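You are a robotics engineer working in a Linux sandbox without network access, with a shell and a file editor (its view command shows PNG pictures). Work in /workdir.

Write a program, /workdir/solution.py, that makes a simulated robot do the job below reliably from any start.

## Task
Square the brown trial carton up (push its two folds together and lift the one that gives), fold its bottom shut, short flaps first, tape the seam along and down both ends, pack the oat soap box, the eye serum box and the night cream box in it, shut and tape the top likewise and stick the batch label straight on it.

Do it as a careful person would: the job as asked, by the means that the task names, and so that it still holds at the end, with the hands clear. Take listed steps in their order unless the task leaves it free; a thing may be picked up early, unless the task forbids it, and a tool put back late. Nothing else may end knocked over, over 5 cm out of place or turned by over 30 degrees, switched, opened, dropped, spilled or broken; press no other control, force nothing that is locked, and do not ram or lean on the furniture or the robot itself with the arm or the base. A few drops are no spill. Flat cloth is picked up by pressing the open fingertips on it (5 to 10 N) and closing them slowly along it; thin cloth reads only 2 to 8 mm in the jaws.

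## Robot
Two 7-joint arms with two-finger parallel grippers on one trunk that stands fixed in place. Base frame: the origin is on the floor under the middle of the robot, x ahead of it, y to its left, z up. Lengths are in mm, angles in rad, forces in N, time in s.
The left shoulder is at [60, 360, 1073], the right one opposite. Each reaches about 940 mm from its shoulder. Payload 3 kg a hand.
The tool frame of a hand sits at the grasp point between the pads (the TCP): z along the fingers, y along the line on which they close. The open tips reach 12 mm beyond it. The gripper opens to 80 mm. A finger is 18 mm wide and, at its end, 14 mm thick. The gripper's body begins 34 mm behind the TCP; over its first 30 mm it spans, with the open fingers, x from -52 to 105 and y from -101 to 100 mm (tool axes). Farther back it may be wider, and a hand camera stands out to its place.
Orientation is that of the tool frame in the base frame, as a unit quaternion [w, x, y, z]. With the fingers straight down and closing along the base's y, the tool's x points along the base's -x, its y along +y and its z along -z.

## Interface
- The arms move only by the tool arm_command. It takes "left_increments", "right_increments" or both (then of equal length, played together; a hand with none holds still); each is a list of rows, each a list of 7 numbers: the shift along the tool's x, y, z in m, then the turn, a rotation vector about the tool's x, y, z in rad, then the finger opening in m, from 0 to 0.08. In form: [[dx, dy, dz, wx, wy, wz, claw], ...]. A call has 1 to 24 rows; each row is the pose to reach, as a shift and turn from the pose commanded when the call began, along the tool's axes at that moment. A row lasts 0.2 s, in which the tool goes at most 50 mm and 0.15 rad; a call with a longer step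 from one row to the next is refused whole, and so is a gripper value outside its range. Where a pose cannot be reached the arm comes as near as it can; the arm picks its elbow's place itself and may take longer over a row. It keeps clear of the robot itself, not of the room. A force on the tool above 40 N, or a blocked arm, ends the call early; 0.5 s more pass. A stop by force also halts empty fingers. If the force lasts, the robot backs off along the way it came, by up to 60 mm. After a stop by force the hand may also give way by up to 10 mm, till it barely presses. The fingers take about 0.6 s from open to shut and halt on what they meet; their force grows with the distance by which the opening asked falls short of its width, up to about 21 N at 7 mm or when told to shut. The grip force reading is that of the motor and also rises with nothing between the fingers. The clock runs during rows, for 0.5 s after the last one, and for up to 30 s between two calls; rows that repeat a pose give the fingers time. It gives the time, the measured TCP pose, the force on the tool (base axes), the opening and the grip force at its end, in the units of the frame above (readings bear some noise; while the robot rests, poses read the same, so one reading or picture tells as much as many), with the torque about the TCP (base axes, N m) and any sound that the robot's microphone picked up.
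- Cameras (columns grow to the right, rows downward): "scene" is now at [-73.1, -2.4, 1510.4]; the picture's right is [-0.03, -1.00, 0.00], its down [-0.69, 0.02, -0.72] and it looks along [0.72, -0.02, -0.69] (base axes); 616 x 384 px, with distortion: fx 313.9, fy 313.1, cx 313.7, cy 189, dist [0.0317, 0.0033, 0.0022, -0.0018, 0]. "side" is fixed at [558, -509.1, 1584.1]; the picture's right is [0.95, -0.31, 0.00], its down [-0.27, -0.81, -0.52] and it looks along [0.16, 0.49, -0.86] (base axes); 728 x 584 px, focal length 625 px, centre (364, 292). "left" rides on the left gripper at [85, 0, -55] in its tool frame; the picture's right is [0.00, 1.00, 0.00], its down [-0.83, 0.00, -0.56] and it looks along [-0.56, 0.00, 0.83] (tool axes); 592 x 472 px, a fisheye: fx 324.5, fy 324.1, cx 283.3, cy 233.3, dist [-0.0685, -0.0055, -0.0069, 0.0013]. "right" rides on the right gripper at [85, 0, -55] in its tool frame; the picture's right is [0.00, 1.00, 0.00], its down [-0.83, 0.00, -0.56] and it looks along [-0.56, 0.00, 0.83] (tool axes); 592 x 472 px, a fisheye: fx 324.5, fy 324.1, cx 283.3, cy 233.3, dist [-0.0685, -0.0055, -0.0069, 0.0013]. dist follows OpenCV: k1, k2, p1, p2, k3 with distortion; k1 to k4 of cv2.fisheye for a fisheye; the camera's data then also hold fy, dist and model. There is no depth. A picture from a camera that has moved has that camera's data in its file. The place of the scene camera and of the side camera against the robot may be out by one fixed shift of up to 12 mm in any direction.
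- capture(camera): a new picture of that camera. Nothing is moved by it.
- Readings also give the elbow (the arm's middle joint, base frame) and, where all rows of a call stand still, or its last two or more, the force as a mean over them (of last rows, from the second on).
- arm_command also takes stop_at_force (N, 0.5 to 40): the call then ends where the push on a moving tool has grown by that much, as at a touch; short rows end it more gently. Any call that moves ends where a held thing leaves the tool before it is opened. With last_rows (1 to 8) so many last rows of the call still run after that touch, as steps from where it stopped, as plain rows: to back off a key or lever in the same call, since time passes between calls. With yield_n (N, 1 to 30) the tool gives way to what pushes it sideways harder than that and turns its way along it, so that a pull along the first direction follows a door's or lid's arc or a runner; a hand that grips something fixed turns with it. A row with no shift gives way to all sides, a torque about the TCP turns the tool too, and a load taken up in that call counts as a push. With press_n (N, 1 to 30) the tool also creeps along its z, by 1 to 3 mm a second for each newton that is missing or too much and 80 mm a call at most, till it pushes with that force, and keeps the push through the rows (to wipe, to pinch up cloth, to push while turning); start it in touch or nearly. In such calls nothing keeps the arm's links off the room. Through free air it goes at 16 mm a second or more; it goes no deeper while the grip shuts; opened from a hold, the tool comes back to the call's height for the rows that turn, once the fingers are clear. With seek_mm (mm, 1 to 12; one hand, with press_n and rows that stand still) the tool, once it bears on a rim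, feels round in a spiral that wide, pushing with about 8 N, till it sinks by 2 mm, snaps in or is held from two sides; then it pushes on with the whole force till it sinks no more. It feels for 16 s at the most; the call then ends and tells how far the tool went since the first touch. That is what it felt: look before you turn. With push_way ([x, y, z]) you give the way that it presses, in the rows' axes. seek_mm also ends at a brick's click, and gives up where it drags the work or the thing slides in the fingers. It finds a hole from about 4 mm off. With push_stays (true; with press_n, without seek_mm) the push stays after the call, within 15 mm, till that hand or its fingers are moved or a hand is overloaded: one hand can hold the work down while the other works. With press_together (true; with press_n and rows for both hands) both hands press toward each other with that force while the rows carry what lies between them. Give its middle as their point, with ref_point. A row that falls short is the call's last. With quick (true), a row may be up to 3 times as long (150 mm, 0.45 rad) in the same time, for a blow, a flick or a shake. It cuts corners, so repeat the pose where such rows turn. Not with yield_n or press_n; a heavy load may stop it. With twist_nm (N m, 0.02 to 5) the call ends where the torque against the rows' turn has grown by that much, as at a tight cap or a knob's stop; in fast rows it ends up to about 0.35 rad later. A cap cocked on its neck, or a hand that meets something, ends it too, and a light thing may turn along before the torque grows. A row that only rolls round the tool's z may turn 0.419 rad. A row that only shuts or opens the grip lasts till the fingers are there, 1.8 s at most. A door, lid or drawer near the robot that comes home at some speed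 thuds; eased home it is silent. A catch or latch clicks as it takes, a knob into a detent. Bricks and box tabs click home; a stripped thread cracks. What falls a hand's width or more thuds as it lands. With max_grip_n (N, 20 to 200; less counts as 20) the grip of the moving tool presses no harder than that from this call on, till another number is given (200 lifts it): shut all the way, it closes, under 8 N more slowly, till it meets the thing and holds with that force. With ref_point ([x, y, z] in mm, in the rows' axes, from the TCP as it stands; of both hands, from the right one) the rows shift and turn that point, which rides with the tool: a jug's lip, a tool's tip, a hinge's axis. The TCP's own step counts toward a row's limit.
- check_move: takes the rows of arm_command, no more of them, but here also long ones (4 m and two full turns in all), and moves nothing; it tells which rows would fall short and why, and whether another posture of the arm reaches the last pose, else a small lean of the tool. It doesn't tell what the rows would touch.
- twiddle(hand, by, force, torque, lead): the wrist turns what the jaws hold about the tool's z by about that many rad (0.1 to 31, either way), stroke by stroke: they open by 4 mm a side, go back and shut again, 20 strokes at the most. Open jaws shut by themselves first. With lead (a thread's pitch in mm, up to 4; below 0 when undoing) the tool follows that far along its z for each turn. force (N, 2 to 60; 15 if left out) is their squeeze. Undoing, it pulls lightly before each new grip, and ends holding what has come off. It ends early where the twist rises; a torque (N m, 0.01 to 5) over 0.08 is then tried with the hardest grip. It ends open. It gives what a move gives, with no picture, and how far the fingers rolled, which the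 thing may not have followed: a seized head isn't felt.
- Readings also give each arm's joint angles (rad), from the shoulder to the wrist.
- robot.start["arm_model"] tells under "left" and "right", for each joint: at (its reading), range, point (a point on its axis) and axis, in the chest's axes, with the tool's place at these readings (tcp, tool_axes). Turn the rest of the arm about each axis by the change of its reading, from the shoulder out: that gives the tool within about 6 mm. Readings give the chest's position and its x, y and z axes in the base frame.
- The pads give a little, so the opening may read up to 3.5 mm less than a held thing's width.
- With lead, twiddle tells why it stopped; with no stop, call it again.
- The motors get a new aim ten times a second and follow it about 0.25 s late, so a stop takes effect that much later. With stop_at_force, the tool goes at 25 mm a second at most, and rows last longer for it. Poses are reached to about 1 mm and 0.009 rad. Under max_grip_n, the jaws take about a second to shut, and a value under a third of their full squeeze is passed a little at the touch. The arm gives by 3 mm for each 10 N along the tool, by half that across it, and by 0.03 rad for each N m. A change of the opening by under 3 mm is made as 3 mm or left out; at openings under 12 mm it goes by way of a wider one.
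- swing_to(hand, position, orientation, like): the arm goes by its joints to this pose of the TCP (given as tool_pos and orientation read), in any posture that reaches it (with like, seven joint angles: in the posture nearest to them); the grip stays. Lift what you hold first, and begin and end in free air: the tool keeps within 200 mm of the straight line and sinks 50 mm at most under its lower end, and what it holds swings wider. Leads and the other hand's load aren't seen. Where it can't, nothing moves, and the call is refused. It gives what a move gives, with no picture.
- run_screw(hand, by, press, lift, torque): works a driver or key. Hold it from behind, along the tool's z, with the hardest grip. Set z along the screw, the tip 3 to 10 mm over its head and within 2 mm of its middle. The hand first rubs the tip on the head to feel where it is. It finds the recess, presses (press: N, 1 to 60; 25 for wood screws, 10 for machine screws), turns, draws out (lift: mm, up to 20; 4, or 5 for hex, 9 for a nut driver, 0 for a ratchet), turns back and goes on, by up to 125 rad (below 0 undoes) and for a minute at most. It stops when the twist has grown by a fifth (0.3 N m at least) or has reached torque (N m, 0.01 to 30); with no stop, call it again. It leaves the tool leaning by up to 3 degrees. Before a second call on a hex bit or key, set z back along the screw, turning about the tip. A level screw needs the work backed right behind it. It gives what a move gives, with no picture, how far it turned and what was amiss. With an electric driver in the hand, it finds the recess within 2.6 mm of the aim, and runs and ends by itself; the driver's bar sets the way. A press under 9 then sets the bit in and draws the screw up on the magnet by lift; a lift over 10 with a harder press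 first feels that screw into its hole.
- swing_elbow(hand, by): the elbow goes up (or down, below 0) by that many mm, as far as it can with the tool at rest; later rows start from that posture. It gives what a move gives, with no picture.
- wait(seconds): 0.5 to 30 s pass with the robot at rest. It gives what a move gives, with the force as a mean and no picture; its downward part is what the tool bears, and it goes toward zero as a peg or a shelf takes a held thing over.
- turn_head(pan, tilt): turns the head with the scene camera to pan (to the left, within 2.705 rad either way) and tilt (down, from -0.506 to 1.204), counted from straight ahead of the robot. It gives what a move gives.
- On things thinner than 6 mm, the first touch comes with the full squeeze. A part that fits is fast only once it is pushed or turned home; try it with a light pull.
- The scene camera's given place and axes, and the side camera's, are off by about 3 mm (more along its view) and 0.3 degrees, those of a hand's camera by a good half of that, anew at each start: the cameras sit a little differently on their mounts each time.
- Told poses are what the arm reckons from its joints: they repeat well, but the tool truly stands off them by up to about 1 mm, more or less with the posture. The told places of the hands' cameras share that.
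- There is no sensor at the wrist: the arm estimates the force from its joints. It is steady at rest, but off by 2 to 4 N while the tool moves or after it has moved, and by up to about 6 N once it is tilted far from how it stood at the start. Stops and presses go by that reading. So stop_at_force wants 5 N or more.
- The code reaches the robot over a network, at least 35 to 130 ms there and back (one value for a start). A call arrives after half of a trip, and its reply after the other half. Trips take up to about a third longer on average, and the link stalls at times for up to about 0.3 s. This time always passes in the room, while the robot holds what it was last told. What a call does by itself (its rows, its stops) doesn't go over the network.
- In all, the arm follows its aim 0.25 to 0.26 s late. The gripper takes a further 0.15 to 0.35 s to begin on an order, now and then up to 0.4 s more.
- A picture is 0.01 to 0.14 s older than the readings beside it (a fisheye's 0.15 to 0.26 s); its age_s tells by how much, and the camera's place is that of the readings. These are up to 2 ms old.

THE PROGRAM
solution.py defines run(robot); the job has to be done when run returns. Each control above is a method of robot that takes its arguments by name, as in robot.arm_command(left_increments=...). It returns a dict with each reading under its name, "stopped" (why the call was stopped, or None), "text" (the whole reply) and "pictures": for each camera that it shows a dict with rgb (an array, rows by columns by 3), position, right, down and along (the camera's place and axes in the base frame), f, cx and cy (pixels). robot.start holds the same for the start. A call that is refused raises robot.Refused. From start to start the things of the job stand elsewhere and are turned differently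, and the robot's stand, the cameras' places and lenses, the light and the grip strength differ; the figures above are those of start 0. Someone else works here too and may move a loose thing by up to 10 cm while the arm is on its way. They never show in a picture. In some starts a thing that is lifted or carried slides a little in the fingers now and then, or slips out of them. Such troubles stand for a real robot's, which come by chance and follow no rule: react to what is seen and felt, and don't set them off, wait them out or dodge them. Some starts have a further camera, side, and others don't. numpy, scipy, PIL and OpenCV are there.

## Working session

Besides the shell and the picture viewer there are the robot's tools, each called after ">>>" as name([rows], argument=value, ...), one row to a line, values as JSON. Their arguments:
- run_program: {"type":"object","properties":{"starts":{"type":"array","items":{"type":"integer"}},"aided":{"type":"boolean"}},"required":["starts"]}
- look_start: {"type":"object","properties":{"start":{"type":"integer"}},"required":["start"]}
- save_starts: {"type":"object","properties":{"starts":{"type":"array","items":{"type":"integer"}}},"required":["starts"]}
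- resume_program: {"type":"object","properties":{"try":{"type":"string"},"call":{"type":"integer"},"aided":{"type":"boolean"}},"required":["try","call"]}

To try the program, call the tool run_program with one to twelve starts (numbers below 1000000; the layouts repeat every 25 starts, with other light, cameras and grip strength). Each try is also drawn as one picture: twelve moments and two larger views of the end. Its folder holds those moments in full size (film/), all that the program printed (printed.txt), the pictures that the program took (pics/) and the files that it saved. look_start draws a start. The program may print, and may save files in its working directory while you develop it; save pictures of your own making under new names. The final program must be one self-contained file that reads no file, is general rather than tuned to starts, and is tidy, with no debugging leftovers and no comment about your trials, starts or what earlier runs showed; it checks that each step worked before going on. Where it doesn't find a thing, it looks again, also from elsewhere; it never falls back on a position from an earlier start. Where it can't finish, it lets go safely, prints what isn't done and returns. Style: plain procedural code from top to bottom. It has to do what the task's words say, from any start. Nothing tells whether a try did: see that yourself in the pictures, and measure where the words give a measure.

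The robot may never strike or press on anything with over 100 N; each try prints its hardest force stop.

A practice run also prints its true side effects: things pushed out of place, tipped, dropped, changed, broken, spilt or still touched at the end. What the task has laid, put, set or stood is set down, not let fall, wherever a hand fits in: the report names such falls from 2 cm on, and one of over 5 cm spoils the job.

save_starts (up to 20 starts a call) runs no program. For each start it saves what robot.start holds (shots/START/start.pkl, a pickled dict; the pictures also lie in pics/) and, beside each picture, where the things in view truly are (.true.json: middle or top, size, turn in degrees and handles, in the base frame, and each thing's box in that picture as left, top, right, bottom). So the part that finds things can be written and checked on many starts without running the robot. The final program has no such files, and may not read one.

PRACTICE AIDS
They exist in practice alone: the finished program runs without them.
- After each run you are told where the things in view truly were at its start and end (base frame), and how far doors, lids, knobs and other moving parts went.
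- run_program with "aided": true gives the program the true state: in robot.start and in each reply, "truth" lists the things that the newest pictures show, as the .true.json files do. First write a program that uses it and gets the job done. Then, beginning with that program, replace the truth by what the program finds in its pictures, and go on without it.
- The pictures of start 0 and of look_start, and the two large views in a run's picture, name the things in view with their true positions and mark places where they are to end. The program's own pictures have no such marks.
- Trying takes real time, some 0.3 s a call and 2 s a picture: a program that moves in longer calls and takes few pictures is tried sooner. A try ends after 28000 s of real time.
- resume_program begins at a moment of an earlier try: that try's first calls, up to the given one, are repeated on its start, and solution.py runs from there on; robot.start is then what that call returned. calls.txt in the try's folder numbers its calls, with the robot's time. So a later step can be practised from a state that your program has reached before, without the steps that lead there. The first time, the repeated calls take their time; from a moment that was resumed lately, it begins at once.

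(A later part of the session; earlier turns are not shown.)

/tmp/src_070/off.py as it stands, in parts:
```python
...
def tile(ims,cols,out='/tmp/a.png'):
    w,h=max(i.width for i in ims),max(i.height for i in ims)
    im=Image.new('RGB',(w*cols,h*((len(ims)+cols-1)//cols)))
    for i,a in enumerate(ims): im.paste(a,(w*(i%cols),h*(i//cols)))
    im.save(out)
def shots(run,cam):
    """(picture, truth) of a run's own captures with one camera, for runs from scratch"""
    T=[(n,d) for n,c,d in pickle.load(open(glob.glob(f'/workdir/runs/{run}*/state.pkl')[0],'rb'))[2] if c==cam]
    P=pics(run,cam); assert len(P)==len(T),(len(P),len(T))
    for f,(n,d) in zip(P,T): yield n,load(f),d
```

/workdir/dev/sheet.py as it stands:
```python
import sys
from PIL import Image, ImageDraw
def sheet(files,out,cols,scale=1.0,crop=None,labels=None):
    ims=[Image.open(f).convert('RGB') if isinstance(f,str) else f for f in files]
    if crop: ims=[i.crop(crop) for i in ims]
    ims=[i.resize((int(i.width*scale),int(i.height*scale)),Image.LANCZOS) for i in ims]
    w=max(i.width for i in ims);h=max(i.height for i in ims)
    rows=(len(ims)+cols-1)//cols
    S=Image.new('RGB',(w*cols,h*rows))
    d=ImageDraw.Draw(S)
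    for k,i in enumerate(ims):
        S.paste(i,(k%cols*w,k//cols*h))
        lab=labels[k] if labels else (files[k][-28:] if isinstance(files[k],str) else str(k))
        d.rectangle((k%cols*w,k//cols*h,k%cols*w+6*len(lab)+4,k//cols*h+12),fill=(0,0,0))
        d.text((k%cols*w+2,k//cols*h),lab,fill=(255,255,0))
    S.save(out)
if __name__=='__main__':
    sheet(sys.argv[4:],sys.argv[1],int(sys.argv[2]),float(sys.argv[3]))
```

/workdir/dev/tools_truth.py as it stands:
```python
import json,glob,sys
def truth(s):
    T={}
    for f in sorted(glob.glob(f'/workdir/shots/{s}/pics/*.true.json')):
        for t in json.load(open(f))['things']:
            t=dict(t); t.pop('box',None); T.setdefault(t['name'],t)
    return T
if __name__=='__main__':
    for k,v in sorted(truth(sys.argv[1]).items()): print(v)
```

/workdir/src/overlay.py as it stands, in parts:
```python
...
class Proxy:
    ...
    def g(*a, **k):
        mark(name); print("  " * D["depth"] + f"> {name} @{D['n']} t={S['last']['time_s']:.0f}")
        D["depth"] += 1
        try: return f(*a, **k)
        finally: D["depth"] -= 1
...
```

```bash
cd /workdir; ls runs | tail -30; grep -n "roller\|TROUBLE\|> t" runs/089_start203/log.txt | sed -n 1,75p | cut -c1-170
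```

```text
083_start0
083_start101
083_start102
083_start104
083_start105
083_start106
083_start113
083_start12
083_start122
083_start14
083_start21
083_start9
084_start101
085_start101
086_start101
087_start104
088_start104
089_start0
089_start101
089_start104
089_start105
089_start203
089_start207
089_start208
089_start209
089_start210
089_start211
089_start215
089_start216
090_start210
7:> take_box @14 t=17
12:> take_box @27 t=38
17:> take_box @40 t=61
63:> tumble @109 t=228
99:> take_gun @182 t=430
109:> tack_flaps @217 t=487
111:    roller @221 [ 21.6  -1.  933.7] e [-0.5 -1.   0.6] F [ 2.4 -3.1] M 0.44 T -0.02 g21.9 R [-2.9 17.3] 
113:    roller @223 [ 21.5  -0.6 923.2] e [-0.6 -0.6  0.1] F [ 2.4 -3.8] M 0.32 T 0.05 g21.9 R [-3.  17.2] 
114:    roller @224 [ 20.9  -0.8 920.5] e [-1.2 -0.8  1.3] F [ 2.6 -1.5] M 0.26 T -0.11 g21.9 R [-3.  17.5] 
115:    roller @225 [ 18.7  -0.2 920. ] e [-3.4 -0.2  4.9] F [2.6 4.3] M -0.23 T -0.63 g21.9 R [-2.3 17. ] r
116:    roller @226 [ 20.2  -0.3 919.6] e [-5.9 -0.3  5.8] F [1.2 3.9] M -0.57 T -0.95 g21.9 R [-2.7 17.1] r
117:    roller @227 [ 96.2   0.2 918.5] e [-8.   0.2  8.1] F [0.8 6.4] M -0.93 T -1.38 g21.9 R [ 0.2 16.2] rrrr
118:    roller @228 [145.4   0.3 894.6] e [-0.7  0.8 -0.1] F [ 2.7 -2.6] M 0.46 T -0.03 g21.9 R [-1.1 16.9] rrrr
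119:    roller @229 [128.5  -0.3 896.6] e [ 5.9  1.  -3. ] F [ 8.1 -3.5] M 1.05 T 0.86 g21.9 R [-2.7 17.6] rrrrr
120:    roller @230 [128.6   0.1 866.6] e [ 6.   1.4 -3.1] F [ 7.5 -2.8] M 1.03 T 0.85 g22.1 R [-1.9 18.1] rrrrrrr
121:    roller @231 [127.7   0.2 866.2] e [ 5.8  1.6 -1.9] F [ 7.1 -3.7] M 1.16 T 0.70 g22.1 R [-1.8 17.6] 
123:    roller @232 [128.4  -0.2 866.1] e [ 6.7  1.3 -1.3] F [ 8.9 -1.9] M 1.01 T 0.78 g21.9 R [-2.2 17.4] s
124:    roller @233 [145.8   0.4 966.7] e [-0.6  0.4 -0.2] F [ 2.  -4.4] M 0.40 T -0.06 g22.1 R [-1.4 17.1] s
126:> tape_seam @235 t=524
128:    roller @238 [-142.2    0.5  955.9] e [-0.3  0.5  0.2] F [ 2.  -3.5] M 0.10 T 0.06 g22.1 R [ 1.2 17. ] 
129:    roller @239 [-138.2    0.4  862. ] e [0.1 0.4 0.2] F [ 2.4 -2.8] M 0.35 T 0.05 g22.1 R [ 1.1 17.5] 
130:    roller @240 [-125.6    0.5  861.2] e [-5.   0.5 -0. ] F [-0.7 -3.1] M -0.21 T -0.54 g21.9 R [ 1.7 16.9] 
131:    roller @241 [-123.3   -0.5  861.4] e [-9.5 -0.5  0.5] F [-2.1 -3. ] M -0.85 T -1.20 g22.1 R [ 1.1 17.2] r
132:    roller @242 [-123.2   -0.5  901.6] e [-9.4 -0.5 -0.3] F [-2.4 -5.4] M -0.71 T -1.05 g22.1 R [ 1.2 17.4] rrr
133:    roller @243 [-109.3    0.1  924.2] e [ 0.5  0.1 -0.2] F [ 1.5 -3.1] M 0.30 T 0.12 g21.9 R [ 0.5 18. ] rrr
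134:    roller @244 [ -8.1   0.1 919.8] e [-5.2  0.1  6.4] F [0.4 5.1] M -0.72 T -1.02 g21.9 R [ 1.3 17.5] rrrrrrr
135:    roller @245 [ 97.4   0.3 918.4] e [-6.8  0.3  7.9] F [1.6 7.6] M -0.82 T -1.12 g21.9 R [ 1.5 17.2] rrrrrrrrrr
136:    roller @246 [146.3  -0.6 894.7] e [ 0.1 -0.1  0.1] F [ 2.4 -3.6] M 0.38 T 0.05 g21.9 R [ 0.3 17.2] rrrrrrrrrr
137:    roller @247 [126.9  -0.3 898.7] e [ 4.3  1.  -1. ] F [ 7.1 -3.3] M 1.06 T 0.65 g21.9 R [ 0.5 17.9] rrrrrrrrrrr
138:    roller @248 [122.7  -1.  903.2] e [ 4.4  1.1 -1.7] F [ 7.4 -3. ] M 0.89 T 0.67 g22.1 R [ 0.3 17.5] rrrrrrrrrrr
139:    roller @249 [117.8  -2.  909.6] e [ 3.6  0.8 -0.6] F [ 7.3 -2.1] M 0.81 T 0.52 g22.3 R [-0.1 17.8] rrrrrrrrrrr
140:    roller @250 [111.4  -2.3 916.4] e [1.2 1.2 0.8] F [ 5.7 -1.6] M 0.57 T 0.10 g22.3 R [-0.3 18.3] rrrrrrrrrrrr
141:    roller @251 [106.5  -2.9 922. ] e [0.  1.2 0.7] F [ 2.6 -3. ] M 0.46 T -0.08 g22.3 R [-0.  18.1] rrrrrrrrrrrr
142:    roller @252 [ 99.6  -5.6 906.4] e [-6.9 -1.5 15.2] F [3.8 8.5] M -1.46 T -1.88 g23.1 R [ 0.9 17.1] rrrrrrrrrrrr
143:    roller @253 [ 94.9  -6.4 901.4] e [-7.7 -1.6 14.7] F [3.2 8.1] M -1.30 T -1.81 g24.0 R [ 0.5 17.5] r
144:    roller @254 [ 91.9  -7.6 900.2] e [-9.1 -2.5 15.6] F [4.7 9. ] M -1.50 T -2.12 g24.1 R [ 1.2 16.7] r
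145:    roller @255 [ 90.3  -7.5 897.3] e [-9.5 -2.2 15. ] F [ 4.6 10.4] M -1.52 T -2.06 g24.8 R [ 0.7 17.2] r
146:    roller @256 [ 89.   -8.7 894.6] e [-9.6 -3.2 14.7] F [ 5.2 11.8] M -1.61 T -1.99 g25.5 R [ 1.2 17. ] rr
147:    roller @257 [ 87.2  -8.5 892.7] e [-10.5  -2.9  15.2] F [ 4.9 12.8] M -1.64 T -2.17 g26.2 R [ 1.4 16.9] rr
148:    roller @258 [ 84.9  -9.4 890.9] e [-12.1  -3.5  15.9] F [ 4.7 15.7] M -1.76 T -2.22 g26.9 R [ 0.1 17.3] rrr
149:    roller @259 [ 82.8  -9.  889.3] e [-13.6  -3.1  16.8] F [ 5.6 17.6] M -2.11 T -2.49 g27.5 R [-0.1 17.1] rrr
150:    roller @260 [145.8   0.3 966.8] e [-0.6  0.3 -0.1] F [ 2.5 -5.6] M 0.34 T -0.03 g21.9 R [ 0.1 16.3] rrrr
151:    TROUBLE tape_shut the tape was not cut 260
161:> take_gun @293 t=678
168:> tack_flaps @313 t=713
170:    roller @317 [ 21.4  -0.5 933.3] e [-0.6 -0.5  0.2] F [ 2.6 -3.5] M 0.43 T 0.02 g21.9 R [-4.  17.6] rrrrs
172:    roller @319 [ 21.7  -0.2 922.9] e [-0.4 -0.2 -0.2] F [ 2.5 -3.3] M 0.39 T 0.07 g21.9 R [-4.4 18. ] 
173:    roller @320 [ 21.1  -0.7 920.5] e [-1.  -0.7  1.4] F [ 2.6 -2.1] M 0.30 T -0.09 g21.9 R [-4.  17.9] 
174:    roller @321 [ 18.7  -0.8 920.3] e [-3.4 -0.8  5.2] F [3.  3.9] M -0.30 T -0.67 g21.9 R [-3.  17.3] r
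175:    roller @322 [ 19.9  -0.2 919.8] e [-6.2 -0.2  5.6] F [1.  3.6] M -0.67 T -1.06 g21.9 R [-3.8 17.9] r
176:    roller @323 [ 96.5   1.  918.7] e [-7.6  1.   7.8] F [0.9 6.4] M -0.88 T -1.40 g21.9 R [-3.5 17.7] rrr
177:    roller @324 [146.4  -0.4 894.7] e [ 0.3  0.1 -0.4] F [ 2.5 -3.8] M 0.41 T 0.16 g21.9 R [-3.1 17.2] rrr
178:    roller @325 [125.   -1.  899.6] e [ 2.3  0.3 -0.5] F [ 6.  -4.2] M 0.85 T 0.26 g21.9 R [-4.1 17.8] rrr
179:    roller @326 [125.   -0.8 868.9] e [ 2.4  0.5 -1.2] F [ 6.1 -2.9] M 0.84 T 0.43 g21.9 R [-4.1 18. ] rrrr
180:    roller @327 [125.2  -0.4 867.2] e [ 3.3  1.1 -1.2] F [ 6.3 -4.3] M 0.78 T 0.48 g21.9 R [-3.7 17.4] r
182:    roller @328 [125.6  -1.  866.7] e [ 4.   0.5 -1. ] F [ 7.  -3.4] M 0.90 T 0.59 g21.9 R [-4.5 18.3] rs
183:    roller @329 [145.1  -0.3 967.5] e [-1.3 -0.3  0.2] F [ 2.  -4.8] M 0.34 T -0.14 g21.9 R [-3.5 17.6] rs
185:> tape_seam @331 t=749
187:    roller @334 [-144.1    0.6  956.3] e [-2.2  0.6  0.2] F [ 1.9 -3.4] M 0.22 T -0.29 g21.9 R [-3.1 16.1] 
188:    roller @335 [-138.4    0.7  862.5] e [-0.   0.7  0.2] F [ 2.2 -2.6] M 0.19 T 0.02 g21.9 R [-3.8 16.4] 
189:    roller @336 [-128.9    0.4  861.6] e [-8.3  0.4 -0.1] F [-2.8 -2.6] M -0.60 T -1.01 g21.9 R [-1.9 15.8] r
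190:    roller @337 [-125.3    0.5  861.2] e [-11.5   0.5  -0.1] F [-3.8 -2.9] M -0.91 T -1.34 g22.1 R [-1.  15.6] r
191:    roller @338 [-124.5    0.1  902.4] e [-10.7   0.1   0.1] F [-3.3 -5. ] M -0.86 T -1.23 g22.1 R [ 0.4 15.2] rrr
192:    roller @339 [-109.7    0.6  925. ] e [0.2 0.6 0.1] F [ 3.  -2.9] M 0.40 T 0.04 g21.9 R [-1. 16.] rrr
193:    roller @340 [ -9.5  -0.4 919.9] e [-6.7 -0.4  6.1] F [0.8 5.6] M -0.76 T -1.09 g21.9 R [-0.2 15.6] rrrrrr
194:    roller @341 [ 97.    0.5 918.4] e [-7.2  0.5  7.6] F [0.1 5.6] M -0.90 T -1.21 g21.9 R [-0.4 15.2] rrrrrrrrr
195:    roller @342 [146.    0.2 894.6] e [-0.2  0.7 -0.4] F [ 3.  -2.9] M 0.30 T 0.05 g21.9 R [-1.4 16.1] rrrrrrrrr
196:    roller @343 [126.4  -0.3 898.8] e [ 3.7  1.  -1.3] F [ 6.2 -3.9] M 0.85 T 0.60 g21.9 R [-1.2 16.1] rrrrrrrrrr
197:    roller @344 [124.9   0.2 901.7] e [ 6.5  2.2 -3.5] F [ 9.  -3.3] M 1.16 T 1.02 g22.3 R [-2.9 17.1] rrrrrrrrrr
198:    roller @345 [124.4   0.2 873. ] e [ 6.1  2.2 -2.2] F [ 8.5 -2.5] M 1.02 T 0.77 g22.3 R [-2.1 16.6] rrrrrrrrrrr
199:    roller @346 [122.7  -1.9 871.2] e [ 5.9  0.4 -1.7] F [ 9.2 -3.5] M 1.12 T 0.81 g22.3 R [-2.2 16.5] r
201:    roller @347 [122.8  -0.9 869.9] e [ 6.5  1.5 -1.9] F [ 8.9 -4.3] M 1.10 T 0.79 g22.3 R [-2.  16.4] rs
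202:    roller @348 [145.2  -1.3 968.1] e [-1.2 -1.3  0.7] F [ 3.8 -4.7] M 0.37 T -0.12 g22.3 R [-1.3 15.7] rs
219:> tumble @396 t=918
229:> tumble @411 t=960
```

```bash
cd /workdir; cat > /tmp/pry.py <<'E'
import re,glob,sys
for f in sorted(glob.glob('runs/089_*/log.txt'))+sorted(glob.glob('runs/083_*/log.txt')):
    L=[l for l in open(f) if l.startswith('    roller') or l.startswith('> t')]
    out=[];cur=None;seam=False
    for l in L:
        if l.startswith('>'): seam='tape_seam' in l; continue
        if not seam: continue
        m=re.match(r'\s+roller @(\d+) \[(.*?)\] e \[(.*?)\].* M (\S+) T \S+ g(\S+)',l)
        p=list(map(float,m[2].split())); M=float(m[4]); g=float(m[5])
        if cur is None and p[0]>140 and not out[-1:]==[None] and (p[2]%73.5>8 and p[2]<900 and abs(p[2]-895)<6 or abs(p[2]-821)<6): cur=[(M,g,p[2])]; continue
        if cur is not None:
            if p[2]<cur[-1][2]-12 and len(cur)>1:
                out.append(' '.join(f"{a-cur[0][0]:.2f}/{b-cur[0][1]:.1f}" for a,b,_ in cur[1:])); cur=None
            else: cur.append((M,g,p[2]))
    print(f.split('/')[1],' || '.join(out))
E
python3 /tmp/pry.py
```

```text
089_start0 0.31/0.2 0.34/0.8 0.37/1.5 0.57/2.3 0.65/3.0 0.63/3.8 0.51/4.8 0.70/5.5 || 0.41/0.6 0.48/1.3 0.43/2.1 0.39/2.9 0.50/3.6 0.49/4.6 0.60/5.1 0.76/6.1
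089_start101 0.44/1.7 0.48/2.4 0.53/3.0 0.60/3.7 0.72/4.7 0.78/5.3 || 0.42/0.6 0.43/1.3 0.40/2.0 0.46/2.6 0.58/3.6 0.65/4.6 0.79/5.3
089_start104 
089_start105 0.75/0.5 0.86/1.1 || 0.76/0.3
089_start203 0.68/0.0 0.51/0.2 0.43/0.4 0.19/0.4 0.08/0.4 || 0.55/0.0 0.86/0.4 || 0.82/0.0
089_start207 0.78/0.5 || 0.87/0.3
089_start208 1.05/0.3 || 0.81/0.3
089_start209 0.90/0.0 || 0.85/0.0
089_start210 0.70/0.0 0.91/0.4
089_start211 0.83/0.0 || 0.86/0.0
089_start215 0.51/0.2 0.62/0.6 0.63/1.2 0.72/1.8 0.70/2.4 0.75/3.0 || 0.51/0.2 0.68/0.6 0.64/1.4 0.74/1.8 0.81/2.4
089_start216 0.46/0.0 0.64/0.6 0.65/1.1 0.63/1.7 0.71/2.3 0.78/3.1
083_start0 
083_start101 
083_start102 
083_start104 
083_start105 
083_start106 
083_start113 
083_start12 
083_start122 
083_start14 
083_start21 
083_start9 
```

```bash
cd /workdir; cat > /tmp/pry2.py <<'E'
import re,glob,sys
for f in sorted(glob.glob('runs/089_*/log.txt')):
    L=[l for l in open(f) if l.startswith('    roller') or l.startswith('> t')]
    out=[]
    for i,l in enumerate(L):
        if 'tape_seam' in l:
            cur=[]
            for l in L[i+2:]:
                m=re.match(r'\s+roller @(\d+) \[(.*?)\] e \[(.*?)\].* M (\S+) T \S+ g(\S+)',l)
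                p=list(map(float,m[2].split())); M=float(m[4]); g=float(m[5])
                if cur and p[2]>cur[0][2]+25: break
                cur.append((M,g,p[2]))
            out.append(' '.join(f"{a-cur[0][0]:.2f}/{b-cur[0][1]:.1f}" for a,b,_ in cur[1:]))
    print(f.split('/')[1],' || '.join(out))
E
python3 /tmp/pry2.py; grep -n "shut\]\|TROUBLE" runs/089_*/log.txt | cut -c1-200; grep -n -B3 -A3 "TROUBLE" runs/089_start208/log.txt | cut -c1-220
```

```text
089_start0 -0.62/0.0 -0.71/0.4 -0.68/1.0 -0.74/1.8 -0.72/2.3 -0.71/3.1 || -0.35/0.0 -0.64/0.2 -0.71/0.6 -0.76/1.2 -0.79/1.9 -0.96/2.7
089_start101 -0.03/0.0 -0.58/0.0 -0.74/0.3 -0.73/1.0 -0.75/1.7 -0.69/2.3 || -0.17/0.0 -0.71/0.0 -0.73/0.3 -0.72/1.0 -0.84/1.7
089_start104 
089_start105 -0.06/0.0 -0.78/0.0 -1.13/0.1 || -0.37/0.0 -0.96/0.0
089_start203 -0.56/-0.2 -1.20/0.0 || -0.79/0.0 -1.10/0.2 || -0.48/-0.2 -1.04/-0.2
089_start207 -0.30/-0.1 -1.18/-0.1 || -0.60/0.0 -1.09/0.0
089_start208 -0.16/0.0 -0.89/0.0 || -0.05/0.0 -0.82/0.0
089_start209 -0.29/0.0 -1.06/0.0 || -0.34/-0.2 -1.00/-0.2
089_start210 -0.41/0.0 -0.84/0.0
089_start211 -0.86/0.0 || -0.53/0.0 -1.03/0.0
089_start215 -0.58/-0.2 -0.84/-0.2 || -0.45/0.0 -0.85/0.0
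089_start216 -0.79/0.0 -0.94/0.0
runs/089_start0/log.txt:322:    [shut] @605 l [623.1 314.4 821.5] e[ 0.6 -0.   5.5] F[ 1.1  2.7 13. ] g2.7
runs/089_start101/log.txt:324:    [shut] @612 l [599.7 442.1 822.3] e[1.5 0.1 6.3] F[-0.1 -0.8  9.7] g2.3
runs/089_start104/log.txt:41:    TROUBLE park_boxes the boxes could not be set aside 80
runs/089_start104/log.txt:76:    TROUBLE park_boxes the boxes could not be set aside 145
runs/089_start104/log.txt:111:    TROUBLE park_boxes the boxes could not be set aside 210
runs/089_start105/log.txt:219:    TROUBLE pack a move was stopped (stopped in row 6 (right hand): the held thing left the tool; the commanded pose is now the measured one) 419
runs/089_start105/log.txt:316:    TROUBLE lay_label a move was stopped (stopped in row 1 (left hand): the force on the tool passed its limit at 46 N (the readings are from after the stop); the command
runs/089_start105/log.txt:319:    [shut] @647 l [629.7 312.5 823.8] e[ 2.4 -0.1  7.8] F[ 0.6 -0.4 13. ] g0.4
runs/089_start203/log.txt:151:    TROUBLE tape_shut the tape was not cut 260
runs/089_start203/log.txt:361:    TROUBLE lay_label a move was stopped (stopped in row 1 (left hand): the force on the tool passed its limit at 45 N (the readings are from after the stop); the command
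runs/089_start203/log.txt:364:    [shut] @703 l [677.2 346.4 823.7] e[ 3.3 -0.1  7.7] F[ 2.4  1.5 15.6] g0.3
runs/089_start207/log.txt:300:    [shut] @587 l [661.6 459.  825. ] e[2.2 0.1 9. ] F[-0.8  0.2 19.6] g0.4
runs/089_start208/log.txt:236:    TROUBLE fold_flaps it found no way there; nothing moved 457
runs/089_start208/log.txt:308:    [shut] @609 l [625.2 367.4 825.1] e[ 2.2 -0.1  9.1] F[ 2.7 -0.5 13.6] g0.3
runs/089_start209/log.txt:213:    TROUBLE pack a move was stopped (stopped in row 7 (right hand): the held thing left the tool; the commanded pose is now the measured one) 398
runs/089_start209/log.txt:311:    [shut] @608 l [667.4 320.5 825.5] e[1.5 0.2 9.5] F[-3.2 -1.9 17.7] g0.7
runs/089_start210/log.txt:159:    TROUBLE tape_shut a move was stopped (stopped in row 21 (left hand): the held thing left the tool; the commanded pose is now the measured one) 274
runs/089_start210/log.txt:164:    TROUBLE tape_shut the tape gun was not found 306
runs/089_start210/log.txt:169:    TROUBLE tape_shut the tape gun was not found 339
runs/089_start211/log.txt:305:    [shut] @590 l [626.  519.2 824.2] e[1.5 0.2 8.2] F[-2.3 -2.8 16.8] g0.4
runs/089_start215/log.txt:310:    [shut] @591 l [627.3 315.  823.3] e[ 2.7 -0.2  7.3] F[ 4.6  0.5 17.1] g0.6
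runs/089_start216/log.txt:153:    TROUBLE tape_shut a move was stopped (stopped in row 19 (left hand): the held thing left the tool; the commanded pose is now the measured one) 260
runs/089_start216/log.txt:158:    TROUBLE tape_shut the tape gun was not found 292
runs/089_start216/log.txt:163:    TROUBLE tape_shut the tape gun was not found 325
233-    fit [651.7  57.1  39.7] 0.973
234-    fit [669.5  62.8 102.3] 0.616
235-    T  @455 bt=-41 bw=90 ft=-40 lt=0 rt=0 rw=90 | C [702.0, -3.0, 782.0] y-141 t90 | inside [654.0, 57.0, 738.0] y-141 tNone
236:    TROUBLE fold_flaps it found no way there; nothing moved 457
237-    fit [651.6  57.1  39.7] 0.973
238-    fit [666.4  61.8  99.5] 0.616
239-    T  @468 bt=-41 bw=90 ft=-40 lt=0 rt=0 rw=90 | C [702.0, -3.0, 782.0] y-141 t90 | inside [654.0, 57.0, 738.0] y-141 tNone
```

```bash
cd /workdir; ls runs/089_start210 runs/089_start210/film; cat runs/089_start210/printed.txt | tail -5; sed -n 150,175p runs/089_start210/log.txt | cut -c1-220; sed -n 268,280p runs/089_start210/calls.txt | cut -c1-220; sed -n 225,240p runs/089_start210/joints.txt
```

```text
runs/089_start210:
calls.txt
film
film.png
joints.txt
log.txt
pics
printed.txt
solution.py
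state.pkl

runs/089_start210/film:
00_0s.png
01_34s.png
02_70s.png
03_94s.png
04_132s.png
05_198s.png
06_297s.png
07_424s.png
08_533s.png
09_585s.png
10_647s.png
11_723s.png
Stopped: the tape gun was not found. Not done: tape the bottom, slide the carton clear, turn it upright, open out its top, pack the oat soap box, pack the night cream box, pack the eye serum box, foldEND @347 t=722.7 real=894

    roller @267 [125.4  -1.1 872.9] e [ 7.   1.  -2.3] F [ 5.3 -1.1] M 1.04 T 0.82 g22.4 R [-2.6 20.8] rrrrrrrrrrrr
    roller @268 [123.7  -1.5 871.2] e [ 6.9  0.8 -1.7] F [ 3.5 -1.8] M 1.16 T 0.69 g22.4 R [-1.9 20.1] 
   ** 269 heard: snap
    roller @269 [124.1  -0.7 869.4] e [ 7.8  1.7 -2.3] F [ 4.9 -3.5] M 1.35 T 0.90 g22.4 R [-1.9 20.4] s
    roller @270 [146.4  -0.7 968. ] e [-0.  -0.7  0.7] F [-0.4 -1.6] M 0.20 T 0.05 g22.4 R [-1.7 20.2] s
        gun in hand [-52.3  14.8  -7.1] [array([ 40.8,   2.1, -21.2])] droop 9.0
> lay_gun_down @272 t=603
   ** 274 heard: thud
   !! 274 stopped in row 21 (left hand): the held thing left the tool; the commanded pose is now the measured one
    TROUBLE tape_shut a move was stopped (stopped in row 21 (left hand): the held thing left the tool; the commanded pose is now the measured one) 274
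    fit [656.5  58.5  39. ] 0.979
    T  @285 bb=90 bw=91 fb=90 lb=90 lw=89 rb=90 rw=89 | mid [654.5  56.  856. ] az 39.4 | C [607.0, 116.0, 856.0] y-141 t90 | inside [656.0, 57.0, 901.0] y-141 tNone
> take_gun @285 t=636
    white [669.6 465.7  -0. ] 0.96 ([675.0, 465.0, 805.0], -90.0, 0)
    TROUBLE tape_shut the tape gun was not found 306
    fit [656.5  58.6  39. ] 0.978
    T  @318 bb=90 bw=91 fb=90 lb=90 lw=89 rb=90 rw=89 | mid [654.5  56.  856. ] az 39.4 | C [607.0, 116.0, 856.0] y-141 t90 | inside [656.0, 57.0, 901.0] y-141 tNone
> take_gun @318 t=684
    white [669.6 465.7  -0. ] 0.96 ([675.0, 465.0, 805.0], -90.0, 0)
    TROUBLE tape_shut the tape gun was not found 339
Stopped: the tape gun was not found. Not done: tape the bottom, slide the carton clear, turn it upright, open out its top, pack the oat soap box, pack the night cream box, pack the eye serum box, fold the top shut, tape 
END @347 t=722.7 real=894
268 597.5 s arm_command
269 598.6 s arm_command
270 601.8 s arm_command
271 601.9 s capture
272 603.2 s arm_command
273 608.6 s arm_command
274 613.6 s arm_command
275 614.8 s arm_command
276 617.4 s arm_command
277 618.7 s arm_command
278 620.5 s arm_command
279 625.5 s arm_command
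280 626.2 s swing_to
258 arm_command [ 578.5  -25.1 1055.8] [  9   8  25 127 149  38  33] [ 170  307 1376] | [694.    3.6 923.2] [  -1   52   31   75   23   67 -109] [ 353 -322 1212]
259 arm_command [ 577.8  -25.6 1055.1] [  9   8  25 127 149  38  32] [ 170  307 1376] | [694.6   4.1 923.3] [  -1   52   31   74   23   67 -109] [ 353 -322 1212]
260 arm_command [ 577.5  -25.5 1095.4] [  9   4  25 126 147  34  38] [ 148  310 1384] | [694.6   4.1 923.3] [  -1   52   31   74   23   67 -109] [ 353 -322 1212]
261 arm_command [ 658.1   40.6 1089.3] [  2  11  21 120 127  43  77] [ 194  325 1369] | [694.6   4.1 923.3] [  -1   52   31   74   23   67 -109] [ 353 -322 1212]
262 arm_command [ 741.1  108.6 1081.1] [ -2  21  17 109 115  47  86] [ 246  343 1341] | [694.6   4.1 923.3] [  -1   52   31   74   23   67 -109] [ 353 -322 1212]
263 arm_command [ 823.5  175.4 1079.1] [ -5  32  13  92 103  51  96] [ 296  361 1299] | [694.6   4.2 923.3] [  -1   52   31   74   23   67 -109] [ 353 -322 1212]
264 arm_command [ 869.9  244.9 1028.9] [ -7  41  10  85 109  50 104] [ 328  377 1259] | [694.7   4.1 923.3] [  -1   52   31   74   23   67 -109] [ 353 -322 1212]
265 arm_command [ 857.   236.1 1030.4] [ -7  38  11  89 111  49 102] [ 320  375 1270] | [694.7   4.1 923.3] [  -1   52   31   74   23   67 -109] [ 353 -322 1212]
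266 arm_command [ 857.   236.7 1029.6] [ -7  39  11  89 111  50 103] [ 320  376 1270] | [694.7   4.1 923.3] [  -1   52   31   74   23   67 -109] [ 353 -322 1212]
267 arm_command [856.8 236.5 999.9] [ -7  41  11  88 112  50 101] [ 329  378 1257] | [694.6   4.1 923.3] [  -1   52   31   74   23   67 -109] [ 353 -322 1212]
268 arm_command [ 841.7  218.9 1019.5] [ -6  37  12  92 114  48  92] [ 314  369 1278] | [694.6   4.1 923.3] [  -1   52   31   74   23   67 -109] [ 353 -322 1212]
269 arm_command [ 834.4  210.3 1026.9] [ -5  35  12  94 115  47  87] [ 307  365 1286] | [694.6   4.1 923.3] [  -1   52   31   74   23   67 -109] [ 353 -322 1212]
270 arm_command [ 841.8  190.6 1142.4] [-3 30 10 87 98 50 97] [ 288  358 1307] | [694.6   4.2 923.3] [  -1   52   31   74   23   67 -109] [ 353 -322 1212]
272 arm_command [ 842.7  190.7 1141.3] [-3 30 10 87 98 50 97] [ 289  358 1306] | [692.8   4.3 967.7] [  -1   48   32   74   23   70 -106] [ 344 -324 1230]
273 arm_command [ 691.   397.7 1081.2] [-17  42   1  61  36 115  45] [ 321  436 1254] | [693.    4.  967.5] [  -1   48   32   74   23   70 -106] [ 344 -324 1230]
274 arm_command [717.5 643.5 880.3] [-18  39  -6  93   8  41 -18] [ 305  451 1269] | [692.8   3.8 967.6] [  -1   48   32   74   23   70 -106] [ 344 -324 1230]
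```

```bash
cd /workdir/src; cat > /tmp/v.py <<'E'
exec(open('/workdir/src/off.py').read())
ims=[]
for run,edge in (('089_start210',None),('089_start216',None)):
    L=list(shots(run,'left'))
    for n,p,d in L:
        if 'blue tape gun' in d and n>255: print(run,n,{k:v for k,v in d['blue tape gun'].items() if k in('centre','size','yaw','tilt','handles')})
    sel=[(n,p,d) for n,p,d in L if n>(274 if '210' in run else 260)]
    for n,p,d in sel[1:3]: ims.append(Image.fromarray(p['rgb']))
tile(ims,2)
E
python3 /tmp/v.py; grep -h "table" /workdir/runs/089_start21[06]/log.txt | head; ls /workdir/dev /workdir/*.md 2>/dev/null
```

```text
089_start210 288 {'centre': [686.0, 612.0, 757.0], 'size': [307.0, 125.0, 58.0], 'yaw': 60.0, 'tilt': 176, 'handles': [[625.0, 539.0, 751.0]]}
089_start210 291 {'centre': [686.0, 612.0, 757.0], 'size': [307.0, 125.0, 58.0], 'yaw': 60.0, 'tilt': 176, 'handles': [[625.0, 539.0, 751.0]]}
089_start210 297 {'centre': [686.0, 612.0, 757.0], 'size': [307.0, 125.0, 58.0], 'yaw': 60.0, 'tilt': 176, 'handles': [[625.0, 539.0, 751.0]]}
089_start210 300 {'centre': [686.0, 612.0, 757.0], 'size': [307.0, 125.0, 58.0], 'yaw': 60.0, 'tilt': 176, 'handles': [[625.0, 539.0, 751.0]]}
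089_start210 303 {'centre': [686.0, 612.0, 757.0], 'size': [307.0, 125.0, 58.0], 'yaw': 60.0, 'tilt': 176, 'handles': [[625.0, 539.0, 751.0]]}
089_start210 306 {'centre': [686.0, 612.0, 757.0], 'size': [307.0, 125.0, 58.0], 'yaw': 60.0, 'tilt': 176, 'handles': [[625.0, 539.0, 751.0]]}
089_start210 321 {'centre': [686.0, 612.0, 757.0], 'size': [307.0, 125.0, 58.0], 'yaw': 60.0, 'tilt': 176, 'handles': [[625.0, 539.0, 751.0]]}
089_start210 324 {'centre': [686.0, 612.0, 757.0], 'size': [307.0, 125.0, 58.0], 'yaw': 60.0, 'tilt': 176, 'handles': [[625.0, 539.0, 751.0]]}
089_start210 330 {'centre': [686.0, 612.0, 757.0], 'size': [307.0, 125.0, 58.0], 'yaw': 60.0, 'tilt': 176, 'handles': [[625.0, 539.0, 751.0]]}
089_start210 333 {'centre': [686.0, 612.0, 757.0], 'size': [307.0, 125.0, 58.0], 'yaw': 60.0, 'tilt': 176, 'handles': [[625.0, 539.0, 751.0]]}
089_start210 336 {'centre': [686.0, 612.0, 757.0], 'size': [307.0, 125.0, 58.0], 'yaw': 60.0, 'tilt': 176, 'handles': [[625.0, 539.0, 751.0]]}
089_start210 339 {'centre': [686.0, 612.0, 757.0], 'size': [307.0, 125.0, 58.0], 'yaw': 60.0, 'tilt': 176, 'handles': [[625.0, 539.0, 751.0]]}
089_start216 274 {'centre': [677.0, 516.0, 757.0], 'size': [307.0, 125.0, 58.0], 'yaw': 59.0, 'tilt': 176, 'handles': [[614.0, 444.0, 751.0]]}
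089_start216 277 {'centre': [674.0, 517.0, 757.0], 'size': [307.0, 125.0, 58.0], 'yaw': 59.0, 'tilt': 175, 'handles': [[612.0, 446.0, 751.0]]}
089_start216 283 {'centre': [673.0, 517.0, 757.0], 'size': [307.0, 125.0, 58.0], 'yaw': 59.0, 'tilt': 176, 'handles': [[610.0, 446.0, 751.0]]}
089_start216 286 {'centre': [671.0, 518.0, 757.0], 'size': [307.0, 125.0, 58.0], 'yaw': 59.0, 'tilt': 175, 'handles': [[607.0, 447.0, 751.0]]}
089_start216 289 {'centre': [671.0, 517.0, 757.0], 'size': [307.0, 125.0, 58.0], 'yaw': 58.0, 'tilt': 176, 'handles': [[607.0, 447.0, 751.0]]}
089_start216 292 {'centre': [669.0, 518.0, 757.0], 'size': [307.0, 125.0, 58.0], 'yaw': 58.0, 'tilt': 176, 'handles': [[606.0, 447.0, 751.0]]}
089_start216 307 {'centre': [661.0, 519.0, 757.0], 'size': [307.0, 125.0, 58.0], 'yaw': 57.0, 'tilt': 176, 'handles': [[596.0, 450.0, 751.0]]}
089_start216 310 {'centre': [659.0, 520.0, 757.0], 'size': [307.0, 125.0, 58.0], 'yaw': 57.0, 'tilt': 176, 'handles': [[594.0, 451.0, 751.0]]}
089_start216 316 {'centre': [656.0, 521.0, 757.0], 'size': [307.0, 125.0, 58.0], 'yaw': 57.0, 'tilt': 175, 'handles': [[590.0, 453.0, 751.0]]}
089_start216 319 {'centre': [656.0, 521.0, 757.0], 'size': [307.0, 125.0, 58.0], 'yaw': 56.0, 'tilt': 176, 'handles': [[589.0, 453.0, 751.0]]}
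089_start216 322 {'centre': [653.0, 522.0, 757.0], 'size': [307.0, 125.0, 58.0], 'yaw': 56.0, 'tilt': 174, 'handles': [[587.0, 454.0, 751.0]]}
089_start216 325 {'centre': [654.0, 521.0, 757.0], 'size': [307.0, 125.0, 58.0], 'yaw': 56.0, 'tilt': 176, 'handles': [[587.0, 453.0, 751.0]]}
STEP 0 find the table @0 t=0
   table 547.0 -416.0
    [table] @95 l [703.6 133.1 742.3] e[0. 0. 0.] F[-0.8 -0.5  0.2] g44.1
    [table] @95 r [ 698.4 -286.5  742.5] e[0.1 0.2 0. ] F[-1.5  1.2 -1.2] g44.5
STEP 0 find the table @0 t=0
   table 559.0 -521.0
    [table] @76 l [704.9  90.9 741.9] e[0. 0. 0.] F[-0.2  0.6  0.7] g44.0
    [table] @76 r [ 700.2 -329.4  742.6] e[ 0.5 -0.2 -0. ] F[ 1.5 -0.4  0.9] g44.2

/workdir/dev:
base.py
cam.py
devlib.py
e1.py
e10.py
e11.py
e12.py
e2.py
e3.py
e4.py
e5.py
e6.py
e7.py
e8.py
e9.py
kin.py
mk.sh
offline.py
sheet.py
tools_truth.py
```

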